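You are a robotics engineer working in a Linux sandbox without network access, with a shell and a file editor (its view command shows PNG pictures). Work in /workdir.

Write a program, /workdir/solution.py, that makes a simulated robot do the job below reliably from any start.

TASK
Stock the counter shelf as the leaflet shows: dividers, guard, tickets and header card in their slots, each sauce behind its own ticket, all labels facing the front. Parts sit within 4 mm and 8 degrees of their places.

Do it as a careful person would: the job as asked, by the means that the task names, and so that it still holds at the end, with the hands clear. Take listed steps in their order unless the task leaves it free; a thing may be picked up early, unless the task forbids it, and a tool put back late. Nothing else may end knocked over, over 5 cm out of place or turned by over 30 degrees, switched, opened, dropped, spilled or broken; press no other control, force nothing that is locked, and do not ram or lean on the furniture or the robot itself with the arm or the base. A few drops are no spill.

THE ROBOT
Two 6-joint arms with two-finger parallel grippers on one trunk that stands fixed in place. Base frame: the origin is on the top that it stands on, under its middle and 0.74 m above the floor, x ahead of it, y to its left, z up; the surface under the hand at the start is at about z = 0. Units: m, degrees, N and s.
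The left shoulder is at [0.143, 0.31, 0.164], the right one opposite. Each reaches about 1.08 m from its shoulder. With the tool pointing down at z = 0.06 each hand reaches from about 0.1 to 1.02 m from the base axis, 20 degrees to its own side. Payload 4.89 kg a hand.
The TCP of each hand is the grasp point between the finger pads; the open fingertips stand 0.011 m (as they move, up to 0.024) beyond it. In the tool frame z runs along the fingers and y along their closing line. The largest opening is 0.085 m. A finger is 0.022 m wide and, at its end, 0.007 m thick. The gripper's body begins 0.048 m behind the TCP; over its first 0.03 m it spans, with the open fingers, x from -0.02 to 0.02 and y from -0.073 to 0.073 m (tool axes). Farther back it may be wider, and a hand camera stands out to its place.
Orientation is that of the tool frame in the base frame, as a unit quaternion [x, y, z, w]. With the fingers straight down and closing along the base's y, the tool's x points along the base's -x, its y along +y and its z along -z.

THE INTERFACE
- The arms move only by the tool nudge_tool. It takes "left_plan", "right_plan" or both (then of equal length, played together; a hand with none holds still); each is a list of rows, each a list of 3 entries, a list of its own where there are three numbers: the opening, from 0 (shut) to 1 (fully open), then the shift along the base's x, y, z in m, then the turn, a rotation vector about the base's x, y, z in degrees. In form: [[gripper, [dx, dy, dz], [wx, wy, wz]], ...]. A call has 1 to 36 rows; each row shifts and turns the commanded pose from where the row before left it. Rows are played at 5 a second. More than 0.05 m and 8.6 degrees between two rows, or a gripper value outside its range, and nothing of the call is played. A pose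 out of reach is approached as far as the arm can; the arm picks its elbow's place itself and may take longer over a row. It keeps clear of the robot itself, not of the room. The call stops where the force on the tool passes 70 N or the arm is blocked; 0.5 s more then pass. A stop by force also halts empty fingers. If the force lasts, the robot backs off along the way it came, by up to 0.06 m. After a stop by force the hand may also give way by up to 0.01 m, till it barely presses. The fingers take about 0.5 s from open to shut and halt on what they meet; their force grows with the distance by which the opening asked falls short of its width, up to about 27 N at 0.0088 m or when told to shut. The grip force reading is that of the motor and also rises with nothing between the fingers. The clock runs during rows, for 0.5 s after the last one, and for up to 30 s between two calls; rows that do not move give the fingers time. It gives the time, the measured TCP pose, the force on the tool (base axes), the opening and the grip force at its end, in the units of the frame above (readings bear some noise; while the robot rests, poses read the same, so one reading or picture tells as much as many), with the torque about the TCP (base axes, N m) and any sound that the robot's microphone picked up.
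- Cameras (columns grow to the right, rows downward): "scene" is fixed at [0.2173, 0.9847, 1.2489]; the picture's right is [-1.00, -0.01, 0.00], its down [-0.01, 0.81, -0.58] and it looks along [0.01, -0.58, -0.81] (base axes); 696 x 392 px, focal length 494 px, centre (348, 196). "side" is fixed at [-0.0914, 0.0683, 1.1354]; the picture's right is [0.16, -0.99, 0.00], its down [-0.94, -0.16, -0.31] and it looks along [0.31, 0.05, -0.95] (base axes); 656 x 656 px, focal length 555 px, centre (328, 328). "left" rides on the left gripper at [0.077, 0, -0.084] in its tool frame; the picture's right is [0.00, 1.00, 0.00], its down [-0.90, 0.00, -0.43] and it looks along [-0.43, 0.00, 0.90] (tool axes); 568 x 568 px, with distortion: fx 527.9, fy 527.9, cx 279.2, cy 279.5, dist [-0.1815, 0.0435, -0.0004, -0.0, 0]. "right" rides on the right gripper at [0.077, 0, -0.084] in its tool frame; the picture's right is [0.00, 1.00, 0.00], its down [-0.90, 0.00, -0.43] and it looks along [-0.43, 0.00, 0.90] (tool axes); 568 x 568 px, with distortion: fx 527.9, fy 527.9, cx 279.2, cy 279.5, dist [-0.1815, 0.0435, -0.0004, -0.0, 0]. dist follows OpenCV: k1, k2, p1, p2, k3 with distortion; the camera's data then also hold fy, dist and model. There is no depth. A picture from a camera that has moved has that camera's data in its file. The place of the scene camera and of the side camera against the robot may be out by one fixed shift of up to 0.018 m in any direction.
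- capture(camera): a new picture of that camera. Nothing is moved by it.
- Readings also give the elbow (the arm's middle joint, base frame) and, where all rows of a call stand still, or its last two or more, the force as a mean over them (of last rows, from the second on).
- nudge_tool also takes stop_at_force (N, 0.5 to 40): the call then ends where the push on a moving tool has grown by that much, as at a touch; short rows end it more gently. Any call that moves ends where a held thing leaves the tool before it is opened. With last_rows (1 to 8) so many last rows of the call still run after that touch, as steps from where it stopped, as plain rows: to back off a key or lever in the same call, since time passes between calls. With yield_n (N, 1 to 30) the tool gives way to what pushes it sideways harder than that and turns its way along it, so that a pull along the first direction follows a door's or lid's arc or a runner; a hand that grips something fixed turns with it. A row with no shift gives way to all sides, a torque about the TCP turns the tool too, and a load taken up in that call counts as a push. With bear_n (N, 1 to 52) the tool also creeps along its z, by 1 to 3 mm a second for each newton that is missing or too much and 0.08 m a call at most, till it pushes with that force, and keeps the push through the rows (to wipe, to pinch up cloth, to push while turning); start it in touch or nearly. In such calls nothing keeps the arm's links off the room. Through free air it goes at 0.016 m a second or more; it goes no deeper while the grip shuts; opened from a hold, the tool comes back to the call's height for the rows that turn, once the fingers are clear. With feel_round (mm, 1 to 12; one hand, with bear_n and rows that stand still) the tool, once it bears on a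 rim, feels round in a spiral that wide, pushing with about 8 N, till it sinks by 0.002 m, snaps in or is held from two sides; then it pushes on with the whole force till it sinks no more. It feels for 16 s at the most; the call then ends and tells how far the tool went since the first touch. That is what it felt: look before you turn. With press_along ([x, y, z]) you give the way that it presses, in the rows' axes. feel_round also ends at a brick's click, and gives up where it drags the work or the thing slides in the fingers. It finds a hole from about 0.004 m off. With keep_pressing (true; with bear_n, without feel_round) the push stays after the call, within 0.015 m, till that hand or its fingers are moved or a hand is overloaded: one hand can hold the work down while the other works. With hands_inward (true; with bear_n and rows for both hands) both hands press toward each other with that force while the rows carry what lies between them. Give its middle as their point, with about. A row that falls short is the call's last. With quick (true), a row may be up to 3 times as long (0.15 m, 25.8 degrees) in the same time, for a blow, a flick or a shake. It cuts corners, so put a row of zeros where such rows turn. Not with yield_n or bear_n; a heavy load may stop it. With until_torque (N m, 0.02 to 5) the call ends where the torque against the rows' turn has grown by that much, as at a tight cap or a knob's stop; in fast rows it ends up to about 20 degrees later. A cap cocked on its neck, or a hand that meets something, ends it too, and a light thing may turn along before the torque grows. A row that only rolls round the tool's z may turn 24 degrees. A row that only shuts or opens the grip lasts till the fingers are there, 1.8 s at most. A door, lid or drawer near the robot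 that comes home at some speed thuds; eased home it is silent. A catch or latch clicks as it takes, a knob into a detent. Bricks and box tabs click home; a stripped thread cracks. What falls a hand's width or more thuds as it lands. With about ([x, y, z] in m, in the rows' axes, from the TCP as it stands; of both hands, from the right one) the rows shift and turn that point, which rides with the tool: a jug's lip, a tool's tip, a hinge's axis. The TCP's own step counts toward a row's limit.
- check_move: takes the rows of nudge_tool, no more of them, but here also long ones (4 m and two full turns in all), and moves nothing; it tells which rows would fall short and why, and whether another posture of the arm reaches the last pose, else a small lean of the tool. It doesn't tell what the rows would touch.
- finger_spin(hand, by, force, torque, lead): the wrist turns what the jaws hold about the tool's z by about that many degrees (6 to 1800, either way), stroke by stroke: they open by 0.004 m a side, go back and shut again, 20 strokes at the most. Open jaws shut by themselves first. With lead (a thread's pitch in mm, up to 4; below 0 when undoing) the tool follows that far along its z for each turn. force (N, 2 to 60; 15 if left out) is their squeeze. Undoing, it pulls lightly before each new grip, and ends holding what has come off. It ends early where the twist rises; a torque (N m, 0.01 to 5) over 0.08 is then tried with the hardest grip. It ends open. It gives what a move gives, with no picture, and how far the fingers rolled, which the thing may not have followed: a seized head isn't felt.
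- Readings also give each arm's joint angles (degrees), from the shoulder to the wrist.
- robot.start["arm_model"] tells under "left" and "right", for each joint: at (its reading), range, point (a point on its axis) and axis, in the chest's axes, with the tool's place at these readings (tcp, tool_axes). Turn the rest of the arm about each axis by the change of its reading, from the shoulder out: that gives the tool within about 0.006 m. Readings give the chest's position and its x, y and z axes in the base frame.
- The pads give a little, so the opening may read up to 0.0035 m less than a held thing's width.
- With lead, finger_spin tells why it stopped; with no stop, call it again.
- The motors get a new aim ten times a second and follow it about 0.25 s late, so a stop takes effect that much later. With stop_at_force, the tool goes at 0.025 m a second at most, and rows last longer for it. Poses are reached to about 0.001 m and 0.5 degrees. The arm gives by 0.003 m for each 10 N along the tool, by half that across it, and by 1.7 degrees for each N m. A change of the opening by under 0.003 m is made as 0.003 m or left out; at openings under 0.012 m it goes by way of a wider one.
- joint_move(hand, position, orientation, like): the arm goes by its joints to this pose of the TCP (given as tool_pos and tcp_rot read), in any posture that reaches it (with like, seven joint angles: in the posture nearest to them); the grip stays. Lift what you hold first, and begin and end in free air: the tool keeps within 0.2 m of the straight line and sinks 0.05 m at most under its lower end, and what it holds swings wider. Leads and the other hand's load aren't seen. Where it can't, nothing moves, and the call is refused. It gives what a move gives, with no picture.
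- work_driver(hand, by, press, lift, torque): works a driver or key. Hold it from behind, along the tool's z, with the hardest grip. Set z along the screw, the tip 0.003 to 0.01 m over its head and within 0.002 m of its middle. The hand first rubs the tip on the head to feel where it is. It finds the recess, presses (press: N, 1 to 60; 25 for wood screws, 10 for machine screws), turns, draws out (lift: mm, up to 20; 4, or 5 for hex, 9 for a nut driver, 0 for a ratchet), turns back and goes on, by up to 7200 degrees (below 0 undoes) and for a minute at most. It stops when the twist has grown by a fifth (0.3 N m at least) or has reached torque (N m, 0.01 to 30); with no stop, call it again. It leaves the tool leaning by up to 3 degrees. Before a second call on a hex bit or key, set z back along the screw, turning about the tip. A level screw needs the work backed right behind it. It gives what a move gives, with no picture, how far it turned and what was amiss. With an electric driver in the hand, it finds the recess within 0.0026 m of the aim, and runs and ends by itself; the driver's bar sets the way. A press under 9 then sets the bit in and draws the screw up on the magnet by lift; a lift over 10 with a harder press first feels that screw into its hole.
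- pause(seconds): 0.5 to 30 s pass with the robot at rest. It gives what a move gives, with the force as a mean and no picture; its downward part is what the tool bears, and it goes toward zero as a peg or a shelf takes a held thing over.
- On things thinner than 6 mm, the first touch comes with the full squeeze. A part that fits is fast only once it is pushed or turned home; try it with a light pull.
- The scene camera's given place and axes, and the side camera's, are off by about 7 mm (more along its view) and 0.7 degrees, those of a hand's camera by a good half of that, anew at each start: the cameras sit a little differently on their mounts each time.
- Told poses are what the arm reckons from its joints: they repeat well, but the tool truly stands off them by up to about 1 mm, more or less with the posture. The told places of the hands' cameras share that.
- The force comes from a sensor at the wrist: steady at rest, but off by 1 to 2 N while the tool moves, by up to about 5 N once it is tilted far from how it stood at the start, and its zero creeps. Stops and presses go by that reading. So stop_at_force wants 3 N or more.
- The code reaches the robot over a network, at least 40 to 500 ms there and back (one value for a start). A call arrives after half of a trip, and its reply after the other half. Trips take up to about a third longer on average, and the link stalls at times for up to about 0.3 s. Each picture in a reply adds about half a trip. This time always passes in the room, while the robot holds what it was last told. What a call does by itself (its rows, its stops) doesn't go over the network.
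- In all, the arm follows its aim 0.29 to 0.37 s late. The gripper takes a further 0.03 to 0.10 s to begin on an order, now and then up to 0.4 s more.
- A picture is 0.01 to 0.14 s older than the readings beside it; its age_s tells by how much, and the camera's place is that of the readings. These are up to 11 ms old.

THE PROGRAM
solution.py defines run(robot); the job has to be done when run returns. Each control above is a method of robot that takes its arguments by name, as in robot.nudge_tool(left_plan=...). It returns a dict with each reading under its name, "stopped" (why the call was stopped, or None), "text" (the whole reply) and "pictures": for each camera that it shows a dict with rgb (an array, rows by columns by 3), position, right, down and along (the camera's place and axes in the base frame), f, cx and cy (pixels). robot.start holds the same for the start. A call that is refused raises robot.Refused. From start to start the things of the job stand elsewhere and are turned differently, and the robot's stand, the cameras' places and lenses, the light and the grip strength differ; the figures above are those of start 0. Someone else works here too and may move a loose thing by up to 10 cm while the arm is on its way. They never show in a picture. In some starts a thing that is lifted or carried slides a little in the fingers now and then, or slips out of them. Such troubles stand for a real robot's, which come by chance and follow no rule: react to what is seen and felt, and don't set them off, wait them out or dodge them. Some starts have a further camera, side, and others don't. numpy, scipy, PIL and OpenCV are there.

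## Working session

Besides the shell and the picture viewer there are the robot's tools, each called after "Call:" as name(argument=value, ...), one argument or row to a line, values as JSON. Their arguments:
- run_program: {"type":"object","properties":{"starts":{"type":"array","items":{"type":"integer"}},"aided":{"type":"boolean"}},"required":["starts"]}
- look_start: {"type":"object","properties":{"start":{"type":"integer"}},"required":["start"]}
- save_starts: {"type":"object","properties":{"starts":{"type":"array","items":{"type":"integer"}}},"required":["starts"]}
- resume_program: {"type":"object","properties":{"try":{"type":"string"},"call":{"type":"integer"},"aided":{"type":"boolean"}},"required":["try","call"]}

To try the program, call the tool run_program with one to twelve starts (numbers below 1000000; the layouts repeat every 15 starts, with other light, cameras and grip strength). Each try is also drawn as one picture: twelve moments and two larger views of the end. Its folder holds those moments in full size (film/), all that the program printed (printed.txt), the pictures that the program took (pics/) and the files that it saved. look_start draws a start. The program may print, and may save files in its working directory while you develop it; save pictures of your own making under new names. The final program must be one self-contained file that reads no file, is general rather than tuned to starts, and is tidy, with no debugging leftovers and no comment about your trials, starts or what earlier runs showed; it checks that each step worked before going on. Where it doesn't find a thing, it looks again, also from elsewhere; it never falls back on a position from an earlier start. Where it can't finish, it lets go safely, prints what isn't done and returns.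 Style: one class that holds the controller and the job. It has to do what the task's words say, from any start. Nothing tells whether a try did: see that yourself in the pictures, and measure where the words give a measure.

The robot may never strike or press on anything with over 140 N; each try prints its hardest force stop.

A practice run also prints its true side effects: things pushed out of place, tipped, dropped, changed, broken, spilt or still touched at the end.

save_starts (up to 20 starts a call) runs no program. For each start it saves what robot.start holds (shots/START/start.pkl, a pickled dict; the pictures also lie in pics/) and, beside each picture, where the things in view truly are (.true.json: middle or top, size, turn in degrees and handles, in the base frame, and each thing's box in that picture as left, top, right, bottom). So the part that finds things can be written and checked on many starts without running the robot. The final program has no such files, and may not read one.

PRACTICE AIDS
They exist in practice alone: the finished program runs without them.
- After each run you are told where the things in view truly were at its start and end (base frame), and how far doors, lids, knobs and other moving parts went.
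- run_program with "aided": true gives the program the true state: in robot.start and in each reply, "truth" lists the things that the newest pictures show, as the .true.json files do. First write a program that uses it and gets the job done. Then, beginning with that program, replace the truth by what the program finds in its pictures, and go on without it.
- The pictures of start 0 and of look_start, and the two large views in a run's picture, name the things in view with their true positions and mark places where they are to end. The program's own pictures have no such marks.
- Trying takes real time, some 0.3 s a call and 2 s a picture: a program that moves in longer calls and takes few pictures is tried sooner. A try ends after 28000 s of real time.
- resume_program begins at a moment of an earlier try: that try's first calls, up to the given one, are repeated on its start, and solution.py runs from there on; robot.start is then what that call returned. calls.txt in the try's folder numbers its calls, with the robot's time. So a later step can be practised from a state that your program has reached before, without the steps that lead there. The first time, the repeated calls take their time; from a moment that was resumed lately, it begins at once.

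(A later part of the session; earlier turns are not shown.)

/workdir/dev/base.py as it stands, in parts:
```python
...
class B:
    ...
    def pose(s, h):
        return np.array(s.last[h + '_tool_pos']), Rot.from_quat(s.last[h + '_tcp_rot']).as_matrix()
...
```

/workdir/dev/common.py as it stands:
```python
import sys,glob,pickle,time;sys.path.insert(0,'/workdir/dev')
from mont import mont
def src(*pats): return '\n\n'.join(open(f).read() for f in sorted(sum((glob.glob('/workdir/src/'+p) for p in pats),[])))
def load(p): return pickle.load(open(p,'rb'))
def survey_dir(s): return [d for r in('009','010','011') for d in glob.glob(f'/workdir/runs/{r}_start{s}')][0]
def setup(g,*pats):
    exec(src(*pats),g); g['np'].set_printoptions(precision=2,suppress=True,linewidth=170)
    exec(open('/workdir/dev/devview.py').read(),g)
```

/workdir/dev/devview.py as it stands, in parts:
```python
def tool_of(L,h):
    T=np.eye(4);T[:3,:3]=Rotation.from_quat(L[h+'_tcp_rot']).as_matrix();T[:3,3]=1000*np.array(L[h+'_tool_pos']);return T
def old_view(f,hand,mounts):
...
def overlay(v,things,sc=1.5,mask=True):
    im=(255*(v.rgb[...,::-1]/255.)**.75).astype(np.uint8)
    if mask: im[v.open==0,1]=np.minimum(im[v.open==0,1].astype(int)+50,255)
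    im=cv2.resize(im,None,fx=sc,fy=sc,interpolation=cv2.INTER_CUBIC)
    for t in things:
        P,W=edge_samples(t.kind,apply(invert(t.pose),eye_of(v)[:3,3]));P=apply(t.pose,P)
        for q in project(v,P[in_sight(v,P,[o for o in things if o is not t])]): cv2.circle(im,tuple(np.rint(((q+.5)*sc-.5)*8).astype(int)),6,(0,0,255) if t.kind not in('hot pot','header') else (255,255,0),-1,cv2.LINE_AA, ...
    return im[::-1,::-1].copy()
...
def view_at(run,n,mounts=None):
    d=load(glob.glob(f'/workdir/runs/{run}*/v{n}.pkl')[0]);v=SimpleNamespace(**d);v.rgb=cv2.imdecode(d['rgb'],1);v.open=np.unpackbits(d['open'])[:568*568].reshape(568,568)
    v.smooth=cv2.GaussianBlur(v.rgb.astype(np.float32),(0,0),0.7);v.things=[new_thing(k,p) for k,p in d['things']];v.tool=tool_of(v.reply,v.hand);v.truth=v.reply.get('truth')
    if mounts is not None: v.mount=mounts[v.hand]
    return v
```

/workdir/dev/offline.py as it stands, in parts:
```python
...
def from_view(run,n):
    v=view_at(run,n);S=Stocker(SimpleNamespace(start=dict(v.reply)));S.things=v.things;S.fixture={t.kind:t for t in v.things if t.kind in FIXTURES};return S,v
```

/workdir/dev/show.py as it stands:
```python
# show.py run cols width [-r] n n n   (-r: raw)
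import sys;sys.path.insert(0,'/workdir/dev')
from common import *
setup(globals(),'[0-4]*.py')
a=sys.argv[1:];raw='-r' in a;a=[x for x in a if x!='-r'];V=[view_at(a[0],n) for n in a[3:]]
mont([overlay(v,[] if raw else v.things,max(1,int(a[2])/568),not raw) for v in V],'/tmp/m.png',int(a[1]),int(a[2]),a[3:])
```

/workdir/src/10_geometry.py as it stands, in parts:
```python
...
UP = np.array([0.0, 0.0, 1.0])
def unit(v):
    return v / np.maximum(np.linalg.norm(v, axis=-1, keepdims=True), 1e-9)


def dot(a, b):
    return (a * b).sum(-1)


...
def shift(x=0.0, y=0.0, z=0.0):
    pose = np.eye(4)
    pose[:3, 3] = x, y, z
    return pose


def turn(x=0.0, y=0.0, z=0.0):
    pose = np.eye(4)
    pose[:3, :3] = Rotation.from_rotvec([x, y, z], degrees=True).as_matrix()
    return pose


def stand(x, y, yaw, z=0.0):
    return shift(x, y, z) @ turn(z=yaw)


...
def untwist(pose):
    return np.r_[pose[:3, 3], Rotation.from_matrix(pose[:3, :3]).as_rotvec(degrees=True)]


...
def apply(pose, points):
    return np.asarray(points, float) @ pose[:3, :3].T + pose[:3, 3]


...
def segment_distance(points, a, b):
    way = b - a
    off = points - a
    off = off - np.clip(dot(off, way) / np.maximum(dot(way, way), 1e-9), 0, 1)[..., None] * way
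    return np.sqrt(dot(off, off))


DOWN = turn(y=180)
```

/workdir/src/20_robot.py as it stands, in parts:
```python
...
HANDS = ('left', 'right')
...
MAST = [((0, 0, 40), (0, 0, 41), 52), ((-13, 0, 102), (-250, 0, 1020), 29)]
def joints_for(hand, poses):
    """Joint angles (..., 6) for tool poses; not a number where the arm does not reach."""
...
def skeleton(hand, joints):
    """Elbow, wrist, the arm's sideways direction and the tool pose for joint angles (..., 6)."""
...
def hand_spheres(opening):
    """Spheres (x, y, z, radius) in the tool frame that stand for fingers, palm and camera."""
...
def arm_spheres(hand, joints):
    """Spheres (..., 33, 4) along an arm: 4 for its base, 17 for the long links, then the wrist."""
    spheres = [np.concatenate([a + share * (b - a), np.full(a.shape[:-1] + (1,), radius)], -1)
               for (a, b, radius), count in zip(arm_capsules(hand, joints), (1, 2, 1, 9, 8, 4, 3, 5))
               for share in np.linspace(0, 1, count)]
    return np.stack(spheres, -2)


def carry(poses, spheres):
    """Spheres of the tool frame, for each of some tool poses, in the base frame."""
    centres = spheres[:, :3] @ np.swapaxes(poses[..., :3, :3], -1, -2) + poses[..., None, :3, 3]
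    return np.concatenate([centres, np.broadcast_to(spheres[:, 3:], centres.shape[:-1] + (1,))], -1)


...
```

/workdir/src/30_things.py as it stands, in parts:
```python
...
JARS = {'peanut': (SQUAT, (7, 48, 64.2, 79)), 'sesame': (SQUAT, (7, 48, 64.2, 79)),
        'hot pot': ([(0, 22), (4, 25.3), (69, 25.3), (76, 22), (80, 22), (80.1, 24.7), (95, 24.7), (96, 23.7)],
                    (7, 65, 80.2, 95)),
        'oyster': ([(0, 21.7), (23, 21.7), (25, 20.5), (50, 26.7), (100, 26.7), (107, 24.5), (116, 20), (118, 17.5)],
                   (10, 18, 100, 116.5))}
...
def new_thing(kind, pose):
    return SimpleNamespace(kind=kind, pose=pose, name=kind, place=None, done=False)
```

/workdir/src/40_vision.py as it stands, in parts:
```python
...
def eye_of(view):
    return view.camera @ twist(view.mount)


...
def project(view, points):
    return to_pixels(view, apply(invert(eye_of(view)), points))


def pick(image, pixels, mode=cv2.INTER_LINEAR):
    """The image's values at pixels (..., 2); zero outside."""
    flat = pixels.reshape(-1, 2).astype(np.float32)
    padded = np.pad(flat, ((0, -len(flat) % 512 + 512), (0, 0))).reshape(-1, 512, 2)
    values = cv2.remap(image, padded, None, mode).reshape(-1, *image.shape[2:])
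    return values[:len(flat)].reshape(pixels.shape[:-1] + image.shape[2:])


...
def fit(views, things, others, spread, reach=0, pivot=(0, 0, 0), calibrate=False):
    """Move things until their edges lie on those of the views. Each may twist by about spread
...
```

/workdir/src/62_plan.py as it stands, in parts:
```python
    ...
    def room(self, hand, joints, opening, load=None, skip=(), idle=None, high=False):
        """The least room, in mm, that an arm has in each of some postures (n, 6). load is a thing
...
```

Call:
run_program(
  starts=[3],
  aided=true,
)

```text
start 3: the program ran to its end; ended at 425 s after 260 calls; force stops 0; side effects: none; picture: runs/016_start3/film.png
truly, at the start (base frame, m): shelf divider middle [0.418, -0.19, 0.032], turned -16.0 degrees; shelf divider middle [0.405, -0.236, 0.032], turned -16.0 degrees; shelf divider middle [0.391, -0.282, 0.032], turned -16.0 degrees; front guard middle [0.32, -0.364, 0.022], turned -16.0 degrees; header card middle [0.333, -0.321, 0.046], turned -16.0 degrees; peanut butter price ticket middle [0.22, -0.226, 0.028], turned -106.0 degrees; sesame paste price ticket middle [0.28, -0.243, 0.028], turned -106.0 degrees; hot pot dip price ticket middle [0.242, -0.151, 0.028], turned -106.0 degrees; oyster sauce price ticket middle [0.302, -0.168, 0.028], turned -106.0 degrees; small sesame paste jar middle [0.325, 0.477, 0.044], turned -29.0 degrees; small peanut butter jar middle [0.34, 0.401, 0.044], turned -114.0 degrees; small hot pot dip jar middle [0.356, 0.324, 0.052], turned -4.0 degrees; small peanut butter jar middle [0.402, 0.493, 0.044], turned -159.0 degrees; small sesame paste jar middle [0.417, 0.416, 0.044], turned -99.0 degrees; small hot pot dip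 jar middle [0.432, 0.339, 0.052], turned -64.0 degrees; small oyster sauce bottle middle [0.494, 0.431, 0.063], turned -134.0 degrees
truly, at the end (base frame, m): shelf divider middle [0.418, -0.191, 0.032], turned -16.0 degrees; shelf divider middle [0.337, 0.07, 0.074], turned 0.0 degrees; shelf divider middle [0.34, 0.146, 0.074], turned 0.0 degrees; front guard middle [0.27, 0.07, 0.064], turned -90.0 degrees; header card middle [0.411, 0.069, 0.188], turned -90.0 degrees; peanut butter price ticket middle [0.221, -0.226, 0.028], turned -107.0 degrees; sesame paste price ticket middle [0.28, -0.244, 0.028], turned -107.0 degrees; hot pot dip price ticket middle [0.236, 0.031, 0.028], turned -89.0 degrees; oyster sauce price ticket middle [0.236, -0.042, 0.034], turned -89.0 degrees; small sesame paste jar middle [0.325, 0.477, 0.044], turned -29.0 degrees; small peanut butter jar middle [0.34, 0.401, 0.044], turned -114.0 degrees; small hot pot dip jar middle [0.356, 0.324, 0.052], turned -4.0 degrees; small peanut butter jar middle [0.402, 0.493, 0.044], turned -159.0 degrees; small sesame paste jar middle [0.417, 0.416, 0.044], turned -99.0 degrees; small hot pot dip jar middle [0.432, 0.339, 0.052], turned -64.0 degrees; small oyster sauce bottle middle [0.494, 0.431, 0.063], turned -134.0 degrees
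52.5  -0.57  1.08  0.43] [-2.2  0.7  3.4] [0.38, 0.21, 0.22] 24
  z 49 [ 3.04 -0.2  51.   -0.41  1.08  0.43] [-2.2 -1.9  5.9] [0.43, 0.17, 0.22] 24
  z 47 [ 3.45  0.13 49.1  -0.57  1.08  0.51] [-2.3 -1.6  5.4] [0.44, 0.25, 0.26] 23
  z 45 [ 3.14 -0.4  46.5  -0.41  1.08  0.43] [-2.2 -2.1  5. ] [0.47, 0.18, 0.23] 21
  creep False [-0.19  0.4  58.04 -0.33  0.35  0.26] [-1.8 -0.5  0.7] [0.16, 0.11, 0.13]
  feel [-1.58  0.37 40.17  0.32  3.27  1.32] [0.1 0.6 1.8] stopped in row 2 (right hand): it sank and bears again, or is held from two sides; the commanded pose is now the measured one ['t: 328.1', 'left_mean force: [0.1, -0.79, -0.42]', 'right_mean force: [-1.15, -0.39, 2.94]', 'the right tool went since the first touch: [-0.0015, -0.0005, -0.0159]', 'stopped in row 2 (right hand): it sank and bears again, or is held from two sides; the commanded pose is now the measured one']
  creep False [-1.68  0.27 40.27  0.32  3.27  1.32] [0.5 0.6 1.1] [-0.01, 0.13, 0.07]
  left (array([ -2.1,  -5.4, -46.5]), np.float64(-2.0), 18)
ticket [(145, np.float32(0.6218606))] [-0.19 -0.4  -0.02  0.   -0.    0.  ] [(54, np.float32(0.9074074))] [ 0.   -1.28 -0.   -0.11 -0.    0.05]
  creep False [ 2.44 -1.5  16.02 -0.05 -0.09 -0.2 ] [0.2 0.4 1.3] [-0.06, -0.05, 0.01]
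  feel [-6.63 -0.79 11.22  0.51 -0.01  0.86] [-1.2  0.1 -0.7] None ['t: 377.7', 'left_mean force: [-0.23, -0.79, -0.25]', 'right_mean force: [0.06, 0.87, 5.67]', 'the right tool went since the first touch: [0.0006, 0.0089, -0.0046]']
  creep False [-6.35 -0.81  6.62  0.59 -0.09  0.94] [ 0.  -0.5  0. ] [0.07, 0.04, -0.03]
  left (array([ 0.9, -3.8, -6. ]), np.float64(-1.0), 12)
ticket [(117, np.float32(0.82385874))] [-0.17  0.5   0.01 -0.   -0.    0.02] [(41, np.float32(0.9756098))] [ 0.07  0.44 -0.   -0.04  0.   -0.02]
  creep False [ 0.52  1.35 20.24  0.16 -0.29  0.76] [-0.3  0.7  1. ] [-0.07, -0.04, 0.01]
  feel [ 0.2   0.19  0.34 -0.24 -0.04  0.76] [0.4 0.6 1.8] stopped in row 2 (right hand): it sank and bears again, or is held from two sides; the commanded pose is now the measured one ['t: 418.8', 'left_mean force: [-0.3, -0.81, -0.32]', 'right_mean force: [-0.45, 0.07, 3.45]', 'the right tool went since the first touch: [-0.0013, 0.0, -0.0198]', 'stopped in row 2 (right hand): it sank and bears again, or is held from two sides; the commanded pose is now the measured one']
  creep False [ 0.2   0.39  0.34 -0.24 -0.04  0.76] [0.3 0.6 1.6] [-0.1, -0.01, 0.01]
  left (array([ 0.8, -0.3, -0. ]), np.float64(-1.0), 0)
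```

```bash
cd /workdir; cat runs/016*/printed.txt | cut -c1-260 | head -24; python3 - <<'E'
import sys,re;sys.argv=sys.argv[:1]
exec(open('/workdir/dev/offline.py').read())
O,ql=load(glob.glob('runs/016*/oracle.pkl')[0]);a,b,r=MAST[1];a=np.array(a,float);b=np.array(b,float);R=[]
for W,t in O:
    m=re.search(r'\(row (\d+): (.*?); short by',t);k=int(m[1])-1 if m else len(W)-1
    P=skeleton('right',W)[3];s=np.concatenate([arm_spheres('right',W),carry(P,hand_spheres(85))],1);d=segment_distance(s[...,:3],a,b)-r-s[...,3]
    if m and k>5: j=d[k].argmin();R.append((s[k,j,2],d[k-1].min(),d[k,j],j,*s[k,j,:2],m[2][-12:]))
    elif not m: kk,j=np.unravel_index(d.argmin(),d.shape);R.append((s[kk,j,2],d.min(),-99,j,*s[kk,j,:2],'ok'))
    else: R.append((0,0,0,k,0,0,'early '+m[2][-12:]))
for x in sorted(R)[::2]: print(np.round(x[:-1]).astype(int),x[-1],end=' | ')
E
```

```text
divider [(214, np.float32(0.76929826))] [ 0.21 -0.12 -0.18 -0.   -0.    0.01] [(18, np.float32(0.9444444))] [-0.   -0.21  0.   -0.    0.    0.  ]
  creep False [ 0.73  1.73 10.8  -0.15 -0.16 -0.11] [0.4 0.3 0.3] [-0.02, 0.08, 0.02]
  feel [ 1.35  0.19  0.4   0.31 -0.05  0.35] [-0.2  0.2  1.3] stopped in row 2 (right hand): it sank and bears again, or is held from two sides; the commanded pose is now the measured one ['t: 179.8', 'left_mean force: [0.58, -1.07, -0.09]', 'right_mean force:
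  creep False [ 1.35  0.29  0.4   0.31 -0.05  0.35] [-0.2  0.3  1.1] [-0.04, -0.04, 0.03]
  left (array([-0.1, -1.4, -0.3]), np.float64(-0.0), 0)
divider [(221, np.float32(0.82638156))] [-0.62 -0.04  0.2   0.   -0.   -0.01] [(68, np.float32(0.8925878))] [-0.12 -1.27 -0.    0.08  0.   -0.19]
  creep False [-0.39 -0.07  9.73 -0.06  0.02  0.77] [ 0.7  0.5 -0.2] [-0.07, 0.09, 0.01]
  feel [-0.62  0.02  0.07 -1.2   0.25 -1.07] [ 4.2 -6.9  6.7] None ['t: 236.6', 'left_mean force: [0.41, -1.05, -0.33]', 'right_mean force: [0.11, 0.43, 5.12]', 'the right tool went since the first touch: [-0.0002, 0.001, -0.0002]']
  creep False [-0.81 -0.18  0.17 -1.2   0.25 -0.61] [ 0.4 -0.8  1.9] [0.0, 0.01, 0.21]
  left (array([ 2.3, -1.4, -0.1]), np.float64(-0.0), 0)
header [(338, np.float32(0.8401303))] [0.48 0.35 0.01 0.   0.   0.02] [(13, np.float32(0.9333285))] [ 0.    1.16  0.    0.   -0.   -0.35]
  creep False [ 1.9   1.46 16.06  0.29  0.05 -0.37] [-0.1  0.7  0.6] [-0.12, -0.01, 0.0]
  feel [ 0.8  -0.04  0.06  0.37  0.14  0.04] [-0.5 -0.1  0.6] stopped in row 2 (right hand): it sank and bears again, or is held from two sides; the commanded pose is now the measured one ['t: 277.1', 'left_mean force: [0.13, -0.87, -0.32]', 'right_mean force:
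  creep False [ 0.8  -0.04  0.06  0.37  0.14  0.04] [-0.5  0.   0.8] [-0.01, -0.09, 0.0]
  left (array([ 1.2, -0.1, -0.3]), np.float64(-0.0), 0)
guard [(186, np.float32(0.880477))] [ 0.03 -0.27  0.06  0.    0.    0.01] [(23, np.float32(0.7636848))] [-0.   -1.5  -0.   -0.03  0.    0.07]
  T0 [-0.7  0.3  0.5] [-0.03, 0.15, 0.11]
  z 51 [ 3.04 -0.   52.5  -0.57  1.08  0.43] [-2.2  0.7  3.4] [0.38, 0.21, 0.22] 24
  z 49 [ 3.04 -0.2  51.   -0.41  1.08  0.43] [-2.2 -1.9  5.9] [0.43, 0.17, 0.22] 24
  z 47 [ 3.45  0.13 49.1  -0.57  1.08  0.51] [-2.3 -1.6  5.4] [0.44, 0.25, 0.26] 23
  z 45 [ 3.14 -0.4  46.5  -0.41  1.08  0.43] [-2.2 -2.1  5. ] [0.47, 0.18, 0.23] 21
  creep False [-0.19  0.4  58.04 -0.33  0.35  0.26] [-1.8 -0.5  0.7] [0.16, 0.11, 0.13]
  feel [-1.58  0.37 40.17  0.32  3.27  1.32] [0.1 0.6 1.8] stopped in row 2 (right hand): it sank and bears again, or is held from two sides; the commanded pose is now the measured one ['t: 328.1', 'left_mean force: [0.1, -0.79, -0.42]', 'right_mean force: [-1
  creep False [-1.68  0.27 40.27  0.32  3.27  1.32] [0.5 0.6 1.1] [-0.01, 0.13, 0.07]
[0 0 0 4 0 0] early robot's body | [393   2 -99  57 -77  36] ok | [448   4   1  57 -74 -23] robot's body | [459   7   1  59 -70  11] robot's body | [463   8   1  60 -69  -1] robot's body | [476   8   1  60 -73   6] robot's body | [482   7   0  39 -75   7] robot's body | [483  12   6  58 -69  -6] robot's body | [486   6   2  38 -79 -19] robot's body | [487   5   2  60 -84 -25] robot's body | [492  11   4  86 -61   7] robot's body | [507   8   3  36 -81  -5] robot's body | [515  10   6  39 -77  -5] robot's body | [ 516    1   -4   64 -104   27] robot's body | [522   9   2  60 -86  13] robot's body | [525   6   1  59 -93  22] robot's body | [526  10   2  86 -71   4] robot's body | [ 540   -5  -99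   72 -121   30] ok | [542  11   9  33 -84  -6] robot's body | [543   6   3  24 -65  64] robot's body | [546  14   7  60 -84  -5] robot's body | [548  11   8  58 -85  -8] robot's body | [ 556   10    7   51 -107  -37] robot's body | [563   4   1  86 -86  21] robot's body | [576   4 -99  24 -48  28] ok | [ 581    7    3   84 -100  -28] robot's body | [588  20  15  60 -87  -5] robot's body | [590   6   2  86 -97 -29] robot's body | [ 593   39   37   58 -100   62] robot's body | [605  12   8  84 -91  -4] robot's body | [ 609   17   16   57 -100  -29] robot's body | [ 619    2   -4   84 -115   23] robot's body | [ 621    5    2   86 -109  -34] robot's body | [ 622   10    4   84 -106  -23] robot's body | [ 629    9    2   60 -111    8] robot's body | [ 631    9    4   78 -105   18] robot's body | [636   0  -2  24 -75 -39] robot's body | [639  29  23  60 -91   1] robot's body | [ 641    0   -1   85 -146   40] robot's body | [ 647    9    6   84 -111  -24] robot's body | [ 651  188  -99   58    0 -166] ok | [ 656    8    4   86 -109  -25] robot's body | [659  -5  -8  24 -81  24] robot's body | [ 666    9    4   86 -106  -11] robot's body | [ 667    6  -99   60 -140  -37] ok | [ 674   11    6   86 -105    1] robot's body | [676  69  63  60 -94  74] robot's body | [683  -2  -4  24 -86 -32] robot's body | [688  -3 -10  24 -89 -18] robot's body | [689  44  42  84 -78  -7] robot's body | [693  46  43  82 -78  -2] robot's body | [ 694   13    7   60 -122   -3] robot's body | [ 696   10    4   86 -118  -23] robot's body | [ 699   11    5   86 -116  -19] robot's body | [ 704   12   15   34 -168  -48] robot's body | [719  -3 -11  24 -96   5] robot's body | [ 727   16   10   86 -118  -22] robot's body | [ 740   28   22   86 -112   29] robot's body | [ 746   -4   -8   24 -100   -2] robot's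 body | [ 762   -2   -4   24 -105  -28] robot's body | 
```

```bash
cd /workdir; grep -n "^pic" runs/016*/log.txt | tail -18 | tr '\n' ' '; echo; awk '/^pic 27/,/^pic 31/' runs/016*/log.txt | cut -c1-170 | sed "s/'stop_at_force'/saf/"; python3 dev/show.py 016 3 568 28 29 30; python3 - <<'E'
import sys,re;sys.argv=sys.argv[:1]
exec(open('/workdir/dev/offline.py').read())
for n in(28,29,30,31):
    v=view_at('016',n);print(n,[t for t in v.truth if 'guard' in t['name']],v.load and untwist(v.load[1]@DOWN))
E
```

```text
50:pic 20 right t 168.3 57:pic 21 right t 185.8 60:pic 22 right t 198.6 64:pic 23 right t 211.1 71:pic 24 right t 242.5 74:pic 25 right t 251.7 78:pic 26 right t 266.6 85:pic 27 right t 283.1 88:pic 28 right t 293.9 92:pic 29 right t 310.5 99:pic 30 right t 320.6 106:pic 31 right t 334.0 109:pic 32 right t 345.9 113:pic 33 right t 357.4 120:pic 34 right t 384.2 123:pic 35 right t 396.8 127:pic 36 right t 408.4 134:pic 37 right t 424.7 
pic 27 right t 283.1
 play r n1 t285 [410.8  68.  257.1] err [-0.4 -0.2 -0.2] [0. 0. 0.] F [0.1 0.2 0. ] T [-0.04, 0.03, -0.01] op 14.0   
 play r n35 t294 [ 302.1 -360.4  115.9] err [-0.2 -0.   0. ] [ 0.09 -0.14 -0.18] F [-0.3  0.5  0. ] T [-0.08, -0.03, 0.01] op 14.0   
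pic 28 right t 293.9
 play r n15 t298 [ 301.9 -360.9   45.9] err [ 0.5  0.6 -0.8] [-0.12 -0.08 -0.04] F [0.  0.4 0.3] T [-0.07, 0.0, 0.01] op 14.0 {saf: 5}  
 play r n1 t300 [ 301.9 -360.9   45.9] err [ 0.5  0.6 -0.7] [-0.12 -0.08 -0.04] F [0.1 0.6 0.2] T [-0.09, -0.03, 0.02] op 2.8   
 play r n43 t310 [271.6  88.6 149.1] err [-0.6  0.8 -0.5] [ 0.1   0.06 -0.12] F [-0.5 -0.1  0.1] T [0.03, 0.13, 0.11] op 2.8   
pic 29 right t 310.5
 play r n2 t312 [273.2  84.3 141.2] err [-1.7  1.5  1. ] [ 0.1   0.08 -0.06] F [-0.7  0.3  0.5] T [-0.03, 0.15, 0.11] op 3.2 {saf: 5} stopped in row 4 (right 
 play r n5 t314 [273.2  84.3 138.2] err [0.2 0.3 1.8] [1.08 0.57 0.43] F [-2.2  0.7  3.4] T [0.38, 0.21, 0.22] op 3.2   
 play r n2 t316 [273.2  84.3 136.2] err [-0.1  0.3  2.3] [1.08 0.41 0.43] F [-2.2 -1.9  5.9] T [0.43, 0.17, 0.22] op 3.2   
 play r n3 t317 [273.2  84.3 134.2] err [ 0.3 -0.1  2.4] [1.08 0.57 0.51] F [-2.3 -1.6  5.4] T [0.44, 0.25, 0.26] op 3.2   
 play r n3 t319 [273.2  84.3 132.2] err [-0.3  0.2  1.8] [1.08 0.41 0.43] F [-2.2 -2.1  5. ] T [0.47, 0.18, 0.23] op 3.2   
 play r n3 t321 [273.2  84.3 143.2] err [-0.1  0.1 -0.5] [0.27 0.41 0.26] F [-1.6  0.6 -0.6] T [-0.11, 0.14, 0.17] op 3.2 {saf: 5}  
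pic 30 right t 320.6
 play r n2 t322 [274.2  88.3 149.2] err [-0.4  0.2 -0.5] [0.27 0.41 0.26] F [-2.5 -0.5 -0.1] T [0.0, 0.13, 0.13] op 3.2 {saf: 5}  
 play r n43 t324 [274.2  88.3  85.2] err [-0.5 -0.  60.1] [0.35 0.33 0.26] F [-1.8 -0.5  0.7] T [0.16, 0.11, 0.13] op 3.2 {saf: 3} stopped in row 5 (right han
 play r n1 t328 [273.7  88.3 145.3] err [ -0.8  -0.5 -16.9] [ 2.92 -0.65  1.04] F [0.1 0.6 1.8] T [0.01, 0.12, 0.06] op 2.8 {'bear_n': 6, 'feel_round': 4, 'press_along': 
 play r n29 t329 [272.9  87.8  86.2] err [-0.1  0.1 42.3] [0. 0. 0.] F [0.5 0.6 1.1] T [-0.01, 0.13, 0.07] op 2.8 {saf: 4} stopped in row 3 (right hand): the 
 play r n1 t331 [272.8  87.9 128.5] err [0. 0. 0.] [0. 0. 0.] F [0.3 0.1 0.1] T [-0.01, 0.05, 0.01] op 14.0   
 play r n9 t334 [272.8  87.9 168.5] err [ 0.1 -0.7 -0.3] [0. 0. 0.] F [0.3 0.  0. ] T [0.01, 0.05, -0.02] op 14.0 {saf: 5}  
pic 31 right t 334.0
28 [{'name': 'front guard', 'centre': [0.32, -0.365, 0.022], 'size': [0.302, 0.003, 0.027], 'yaw': -16.0, 'tilt': 0, 'foot_top_z': [0.008, 0.035]}] None
29 [{'name': 'front guard', 'centre': [0.271, 0.071, 0.133], 'size': [0.302, 0.003, 0.027], 'yaw': -90.0, 'tilt': 25, 'foot_top_z': [0.056, 0.21]}] [-19.71   0.74  37.15  -0.09  -0.11  -0.04]
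30 [{'name': 'front guard', 'centre': [0.273, 0.066, 0.127], 'size': [0.302, 0.003, 0.027], 'yaw': -89.0, 'tilt': 22, 'foot_top_z': [0.057, 0.196]}] [-19.71   0.74  37.15  -0.09  -0.11  -0.04]
31 [{'name': 'front guard', 'centre': [0.273, 0.074, 0.11], 'size': [0.302, 0.003, 0.027], 'yaw': -88.0, 'tilt': 18, 'foot_top_z': [0.05, 0.17]}] None
```

View /tmp/m.png

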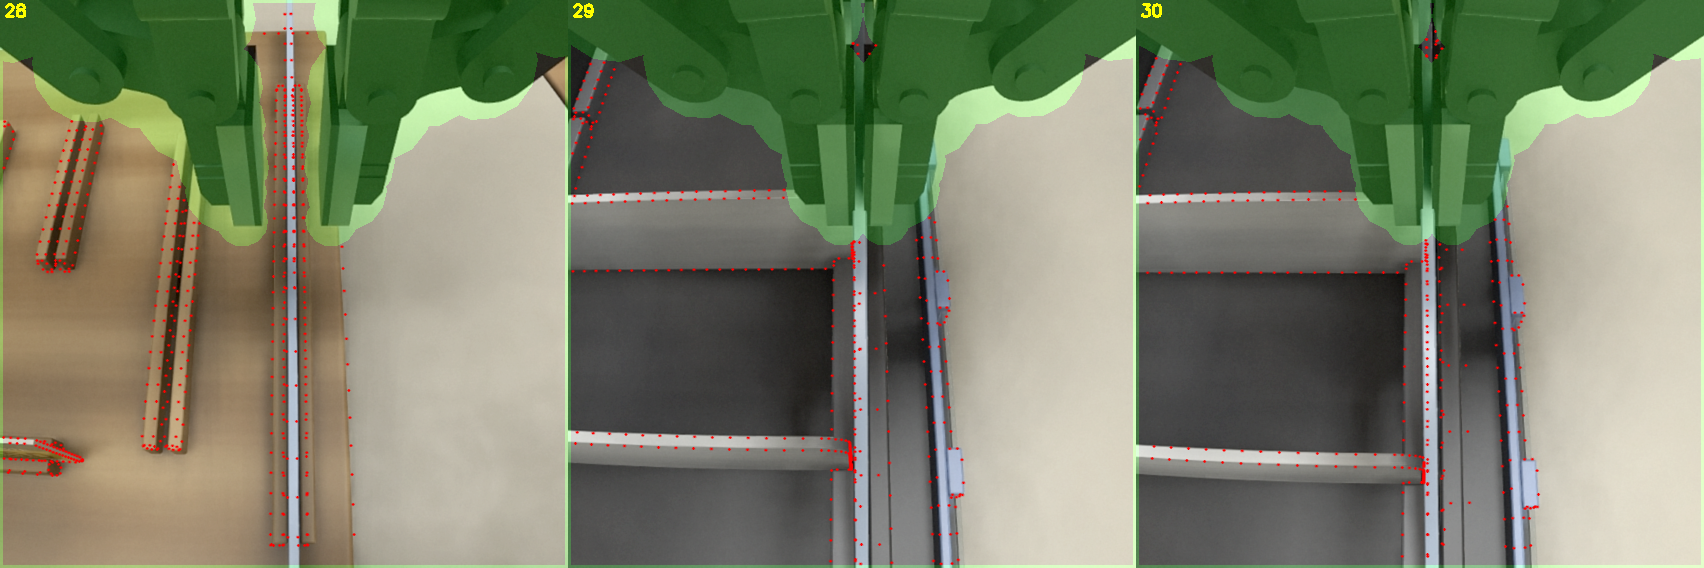

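```bash
cd /workdir; cat > /tmp/d.py <<'E'
import sys,re;sys.argv=sys.argv[:1]
exec(open('/workdir/dev/offline.py').read())
S,v=from_view('016',28);v2=view_at('016',29);g=v2.load[1];t=[t for t in S.things if t.kind=='guard'][0]
q=joints_for('right',np.array([shift(z=z)@t.pose@g for z in range(0,200,20)]));print('room of the lifted guard',S.room('right',q,3,load=(t,g)))
O,ql=load(glob.glob('runs/016*/oracle.pkl')[0]);a,b,r=MAST[1];a=np.array(a,float);b=np.array(b,float)
for W,tx in O:
    m=re.search(r'\(row (\d+): (.*?); short by',tx)
    if not m: continue
    k=int(m[1])-1;P=skeleton('right',W[k])[3];s=np.concatenate([arm_spheres('right',W[k]),carry(P,hand_spheres(85))]);d=segment_distance(s[...,:3],a,b)-r-s[...,3]
    if d.min()>14: print(k,d.min().round(),'w1',s[24,:3].round(),'w2',s[27,:3].round(),'tcp',P[:3,3].round(),'cam',s[-2,:3].round())
out=[]
for nm,kind,y0,ty,h in(('pea','peanut',-150,17,82),('ses','sesame',-90,62,82),('hot','hot pot',-55,17,98),('oys','oyster',-125,17,110)):
    M={h:np.zeros(6) for h in HANDS};acc=0;ws=0;z0,z1={'peanut':(4,52),'sesame':(4,52),'hot pot':(4,68),'oyster':(45,103)}[kind]
    for k in range(11):
        v=old_view(f'/workdir/runs/012_start1/{nm}{k}.pkl','right',M);T=tool_of(v.last,'left');j=new_thing(kind,stand(*T[:2,3],y0-ty-165+30*k,T[2,3]-h))
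        r=fit([v],[j],[],[4,4,4,.5,.5,0],reach=20)
        A,Z=np.meshgrid(np.radians(np.arange(-180,180,.75)-90),np.arange(z1,z0,-.33));R=np.interp(Z,*np.transpose(JARS[kind][0]));N=np.stack([np.cos(A),np.sin(A),0*A],-1);P=apply(j.pose,N*R[...,None]+Z[...,None]*UP)
        w=np.clip(dot(unit(eye_of(v)[:3,3]-P),N@j.pose[:3,:3].T),0,1)**30+1e-12;acc=acc+w[...,None]*pick(v.rgb.astype(np.float32),project(v,P));ws=ws+w
    im=acc/ws[...,None];out.append((255*np.clip(im/np.percentile(im,99),0,1)).astype(np.uint8)[...,::-1])
im=np.concatenate(out);im[:,240]=255,0,0;cv2.imwrite('/tmp/m.png',cv2.resize(im,None,fx=1.7,fy=1.7,interpolation=cv2.INTER_CUBIC));pickle.dump(out,open('/workdir/dev/labels.pkl','wb'))
E
python3 /tmp/d.py
```

```text
room of the lifted guard [ -1.45   6.26  13.    23.58   4.03 -13.66 -22.99 -23.97 -23.89 -16.89]
22 15.0 w1 [ -71. -157.  801.] w2 [-69. -57. 794.] tcp [-70. -73. 553.] cam [-149.  -78.  654.]
21 22.0 w1 [ -45. -112.  847.] w2 [-36. -17. 877.] tcp [-29.  55. 646.] cam [-112.   29.  740.]
11 63.0 w1 [-40. -70. 853.] w2 [-30.  27. 874.] tcp [-25.  76. 637.] cam [-43. -21. 718.]
21 22.0 w1 [ -44. -110.  846.] w2 [-34. -13. 870.] tcp [-29.  43. 634.] cam [-103.  -15.  722.]
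22 17.0 w1 [-59. -88. 773.] w2 [-55.   8. 803.] tcp [-52.  80. 572.] cam [-126.   81.  676.]
21 23.0 w1 [ -49. -154.  831.] w2 [-39. -55. 838.] tcp [-38. -38. 597.] cam [ -95. -101.  692.]
19 37.0 w1 [ -49. -152.  833.] w2 [-39. -53. 832.] tcp [-40. -56. 590.] cam [-113.  -87.  691.]
15 25.0 w1 [-52. -75. 840.] w2 [-46.  19. 809.] tcp [-51. -57. 579.] cam [ 31. -29. 673.]
30 15.0 w1 [-105. -224.  917.] w2 [-119. -128.  940.] tcp [-128.  -72.  705.] cam [-151. -168.  786.]
14 42.0 w1 [ -50. -153.  812.] w2 [-41. -55. 831.] tcp [-37.  -9. 593.] cam [ 26. -75. 683.]
16 46.0 w1 [ -48. -109.  855.] w2 [-40. -10. 845.] tcp [-42. -36. 604.] cam [ 11. -85. 709.]
14 30.0 w1 [ -47. -138.  839.] w2 [-38. -40. 825.] tcp [-41. -75. 585.] cam [-120.  -65.  686.]
9 43.0 w1 [ -45. -125.  829.] w2 [-35. -26. 839.] tcp [-33.   0. 599.] cam [ 46. -13. 699.]
4 46.0 w1 [ -58. -151.  881.] w2 [-52. -56. 909.] tcp [-48.  13. 677.] cam [ 30. -11. 776.]
10 46.0 w1 [-51. -80. 796.] w2 [-44.  16. 821.] tcp [-40.  77. 587.] cam [ 39.  48. 684.]
16 25.0 w1 [ -52. -121.  782.] w2 [-45. -24. 803.] tcp [-41.  27. 567.] cam [ 34.  27. 670.]
16 54.0 w1 [-48. -71. 817.] w2 [-40.  23. 850.] tcp [-34. 103. 622.] cam [-59.  -2. 690.]
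20 17.0 w1 [-56. -92. 825.] w2 [-50.   6. 803.] tcp [-53. -47. 567.] cam [ 22.   3. 657.]
16 16.0 w1 [ -50. -130.  832.] w2 [-42. -32. 814.] tcp [-45. -75. 576.] cam [ 10.   1. 663.]
18 43.0 w1 [-63. -73. 764.] w2 [-60.  19. 802.] tcp [-58. 113. 579.] cam [-57.   0. 641.]
12 44.0 w1 [-42. -83. 861.] w2 [-33.  13. 835.] tcp [-39. -47. 601.] cam [ 42.  -5. 692.]
17 23.0 w1 [ -47. -112.  808.] w2 [-39. -16. 832.] tcp [-34.  42. 597.] cam [-111.   46.  700.]
16 37.0 w1 [-64. -24. 782.] w2 [-62.  74. 803.] tcp [-61. 124. 566.] cam [  9.  66. 656.]
```

View /tmp/m.png

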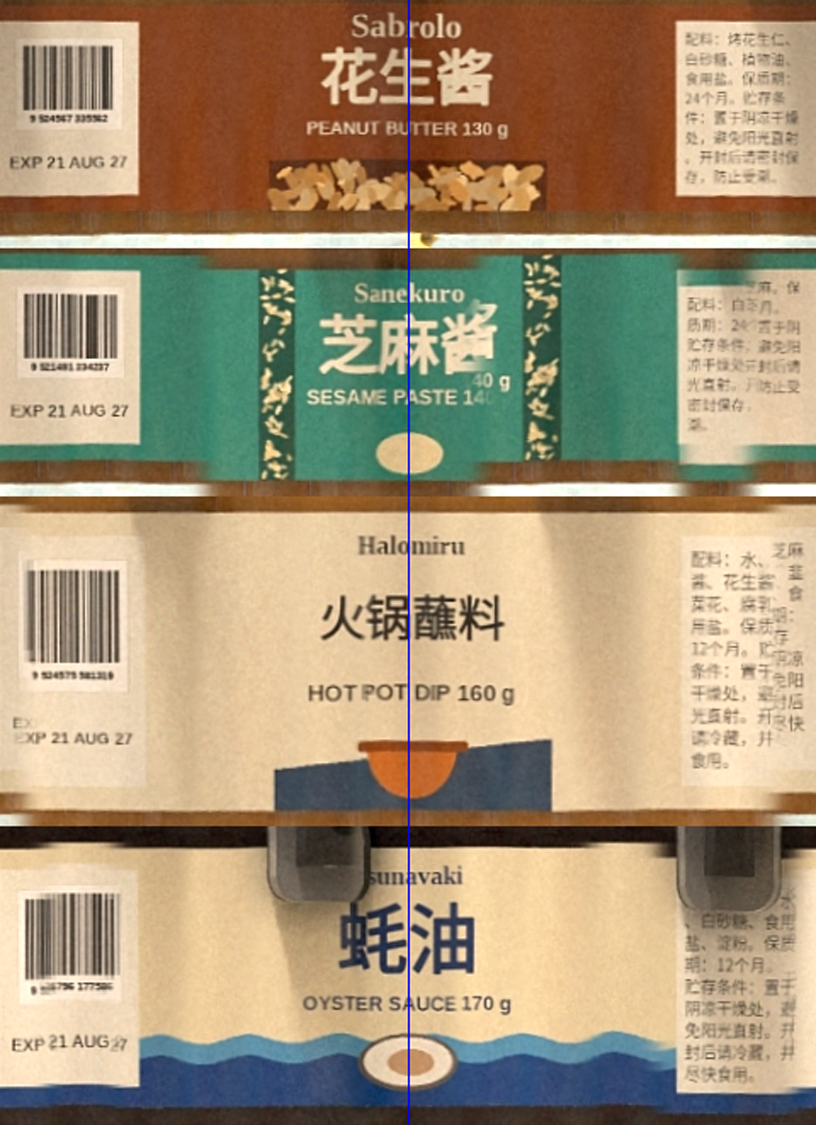

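```bash
cd /workdir; cat > /tmp/d.py <<'E'
import sys,re;sys.argv=sys.argv[:1]
exec(open('/workdir/dev/offline.py').read())
O,ql=load(glob.glob('runs/016*/oracle.pkl')[0]);D=[]
for W,tx in O:
    m=re.search(r'\(row (\d+): (.*?); short by',tx);k=int(m[1])-1 if m else len(W)
    for kk,sg in((k,-1),(k-1,1)):
        if 5<=kk<len(W): D.append((sg,np.concatenate([arm_spheres('right',W[kk]),carry(skeleton('right',W[kk])[3],hand_spheres(85))])))
SG=np.array([d[0] for d in D]);SP=np.array([d[1] for d in D]);from scipy.optimize import least_squares
def cl(x):
    caps=[(np.array(MAST[1][0],float),np.array(MAST[1][1],float),x[7]),(x[:3],x[3:6],x[6])]
    return np.min([(segment_distance(SP[...,:3],a,b)-r-SP[...,3]).min(1) for a,b,r in caps],0)
x0=np.array([-150,0,850,-100,0,900,40,30.]);x=least_squares(lambda x:np.r_[np.minimum(cl(x)*SG,0),(x-x0)*.02],x0,loss='soft_l1').x;c=cl(x);print(x.round(),np.sort(c[SG<0])[::-1][:8],np.sort(c[SG>0])[:5])
out=[];ov=[]
for nm,kind,y0,ty,h in(('pea','peanut',-150,17,82),('ses','sesame',-90,62,82),('hot','hot pot',-55,17,98),('oys','oyster',-125,17,110)):
    M={h:np.zeros(6) for h in HANDS};V=[old_view(f'/workdir/runs/012_start1/{nm}{k}.pkl','right',M) for k in range(11)]
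    best=None
    for dz in(-8,-4,0,4,8):
        j=new_thing(kind,stand(420,160,0,350-h+dz));r=fit(V[::2],[j],[],[4,4,2,.1,.1,0],reach=20);r=fit(V,[j],[],[4,4,2,.1,.1,0])
        if best is None or r[0][1]>best[0]: best=r[0][1],j
    j=best[1];print(kind,best[0],j.pose[:3,3]-[420,160,350-h]);ov.append(overlay(V[3],[j],1.4,False)[::-1,::-1][100:700,200:600])
    acc=0;ws=0;z0,z1={'peanut':(0,56),'sesame':(0,56),'hot pot':(0,70),'oyster':(42,108)}[kind]
    for k,v in enumerate(V):
        pose=j.pose@turn(z=y0-ty-165+30*k)
        A,Z=np.meshgrid(np.radians(np.arange(-180,180,.5)-90),np.arange(z1,z0,-.25));R=np.interp(Z,*np.transpose(JARS[kind][0]));N=np.stack([np.cos(A),np.sin(A),0*A],-1);P=apply(pose,N*R[...,None]+Z[...,None]*UP)
        w=np.clip(dot(unit(eye_of(v)[:3,3]-P),N@pose[:3,:3].T),0,1)**30+1e-12;acc=acc+w[...,None]*pick(v.rgb.astype(np.float32),project(v,P));ws=ws+w
    im=acc/ws[...,None];out.append((255*np.clip(im/np.percentile(im,99),0,1)).astype(np.uint8)[...,::-1])
pickle.dump(out,open('/workdir/dev/labels.pkl','wb'))
im=np.concatenate(out);o=np.concatenate([np.concatenate(ov[:2],1),np.concatenate(ov[2:],1)]);o=cv2.resize(o,None,fx=len(im)/len(o),fy=len(im)/len(o))[:len(im)];cv2.imwrite('/tmp/m.png',np.concatenate([im,o],1));print(im.shape)
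E
python3 /tmp/d.py
```

```text
[-112.  -20.  850. -110.  -20.  901.   30.   32.] [5.26 4.71 4.42 3.98 3.95 3.77 3.64 3.07] [-21.05 -11.42 -10.66  -9.98  -8.49]
peanut 0.6751113 [ 4.65 -1.67  1.26]
sesame 0.6285593 [5.11 2.89 3.36]
hot pot 0.65440583 [3.92 6.5  2.72]
oyster 0.5866758 [5.8  4.88 2.93]
(992, 720, 3)
```

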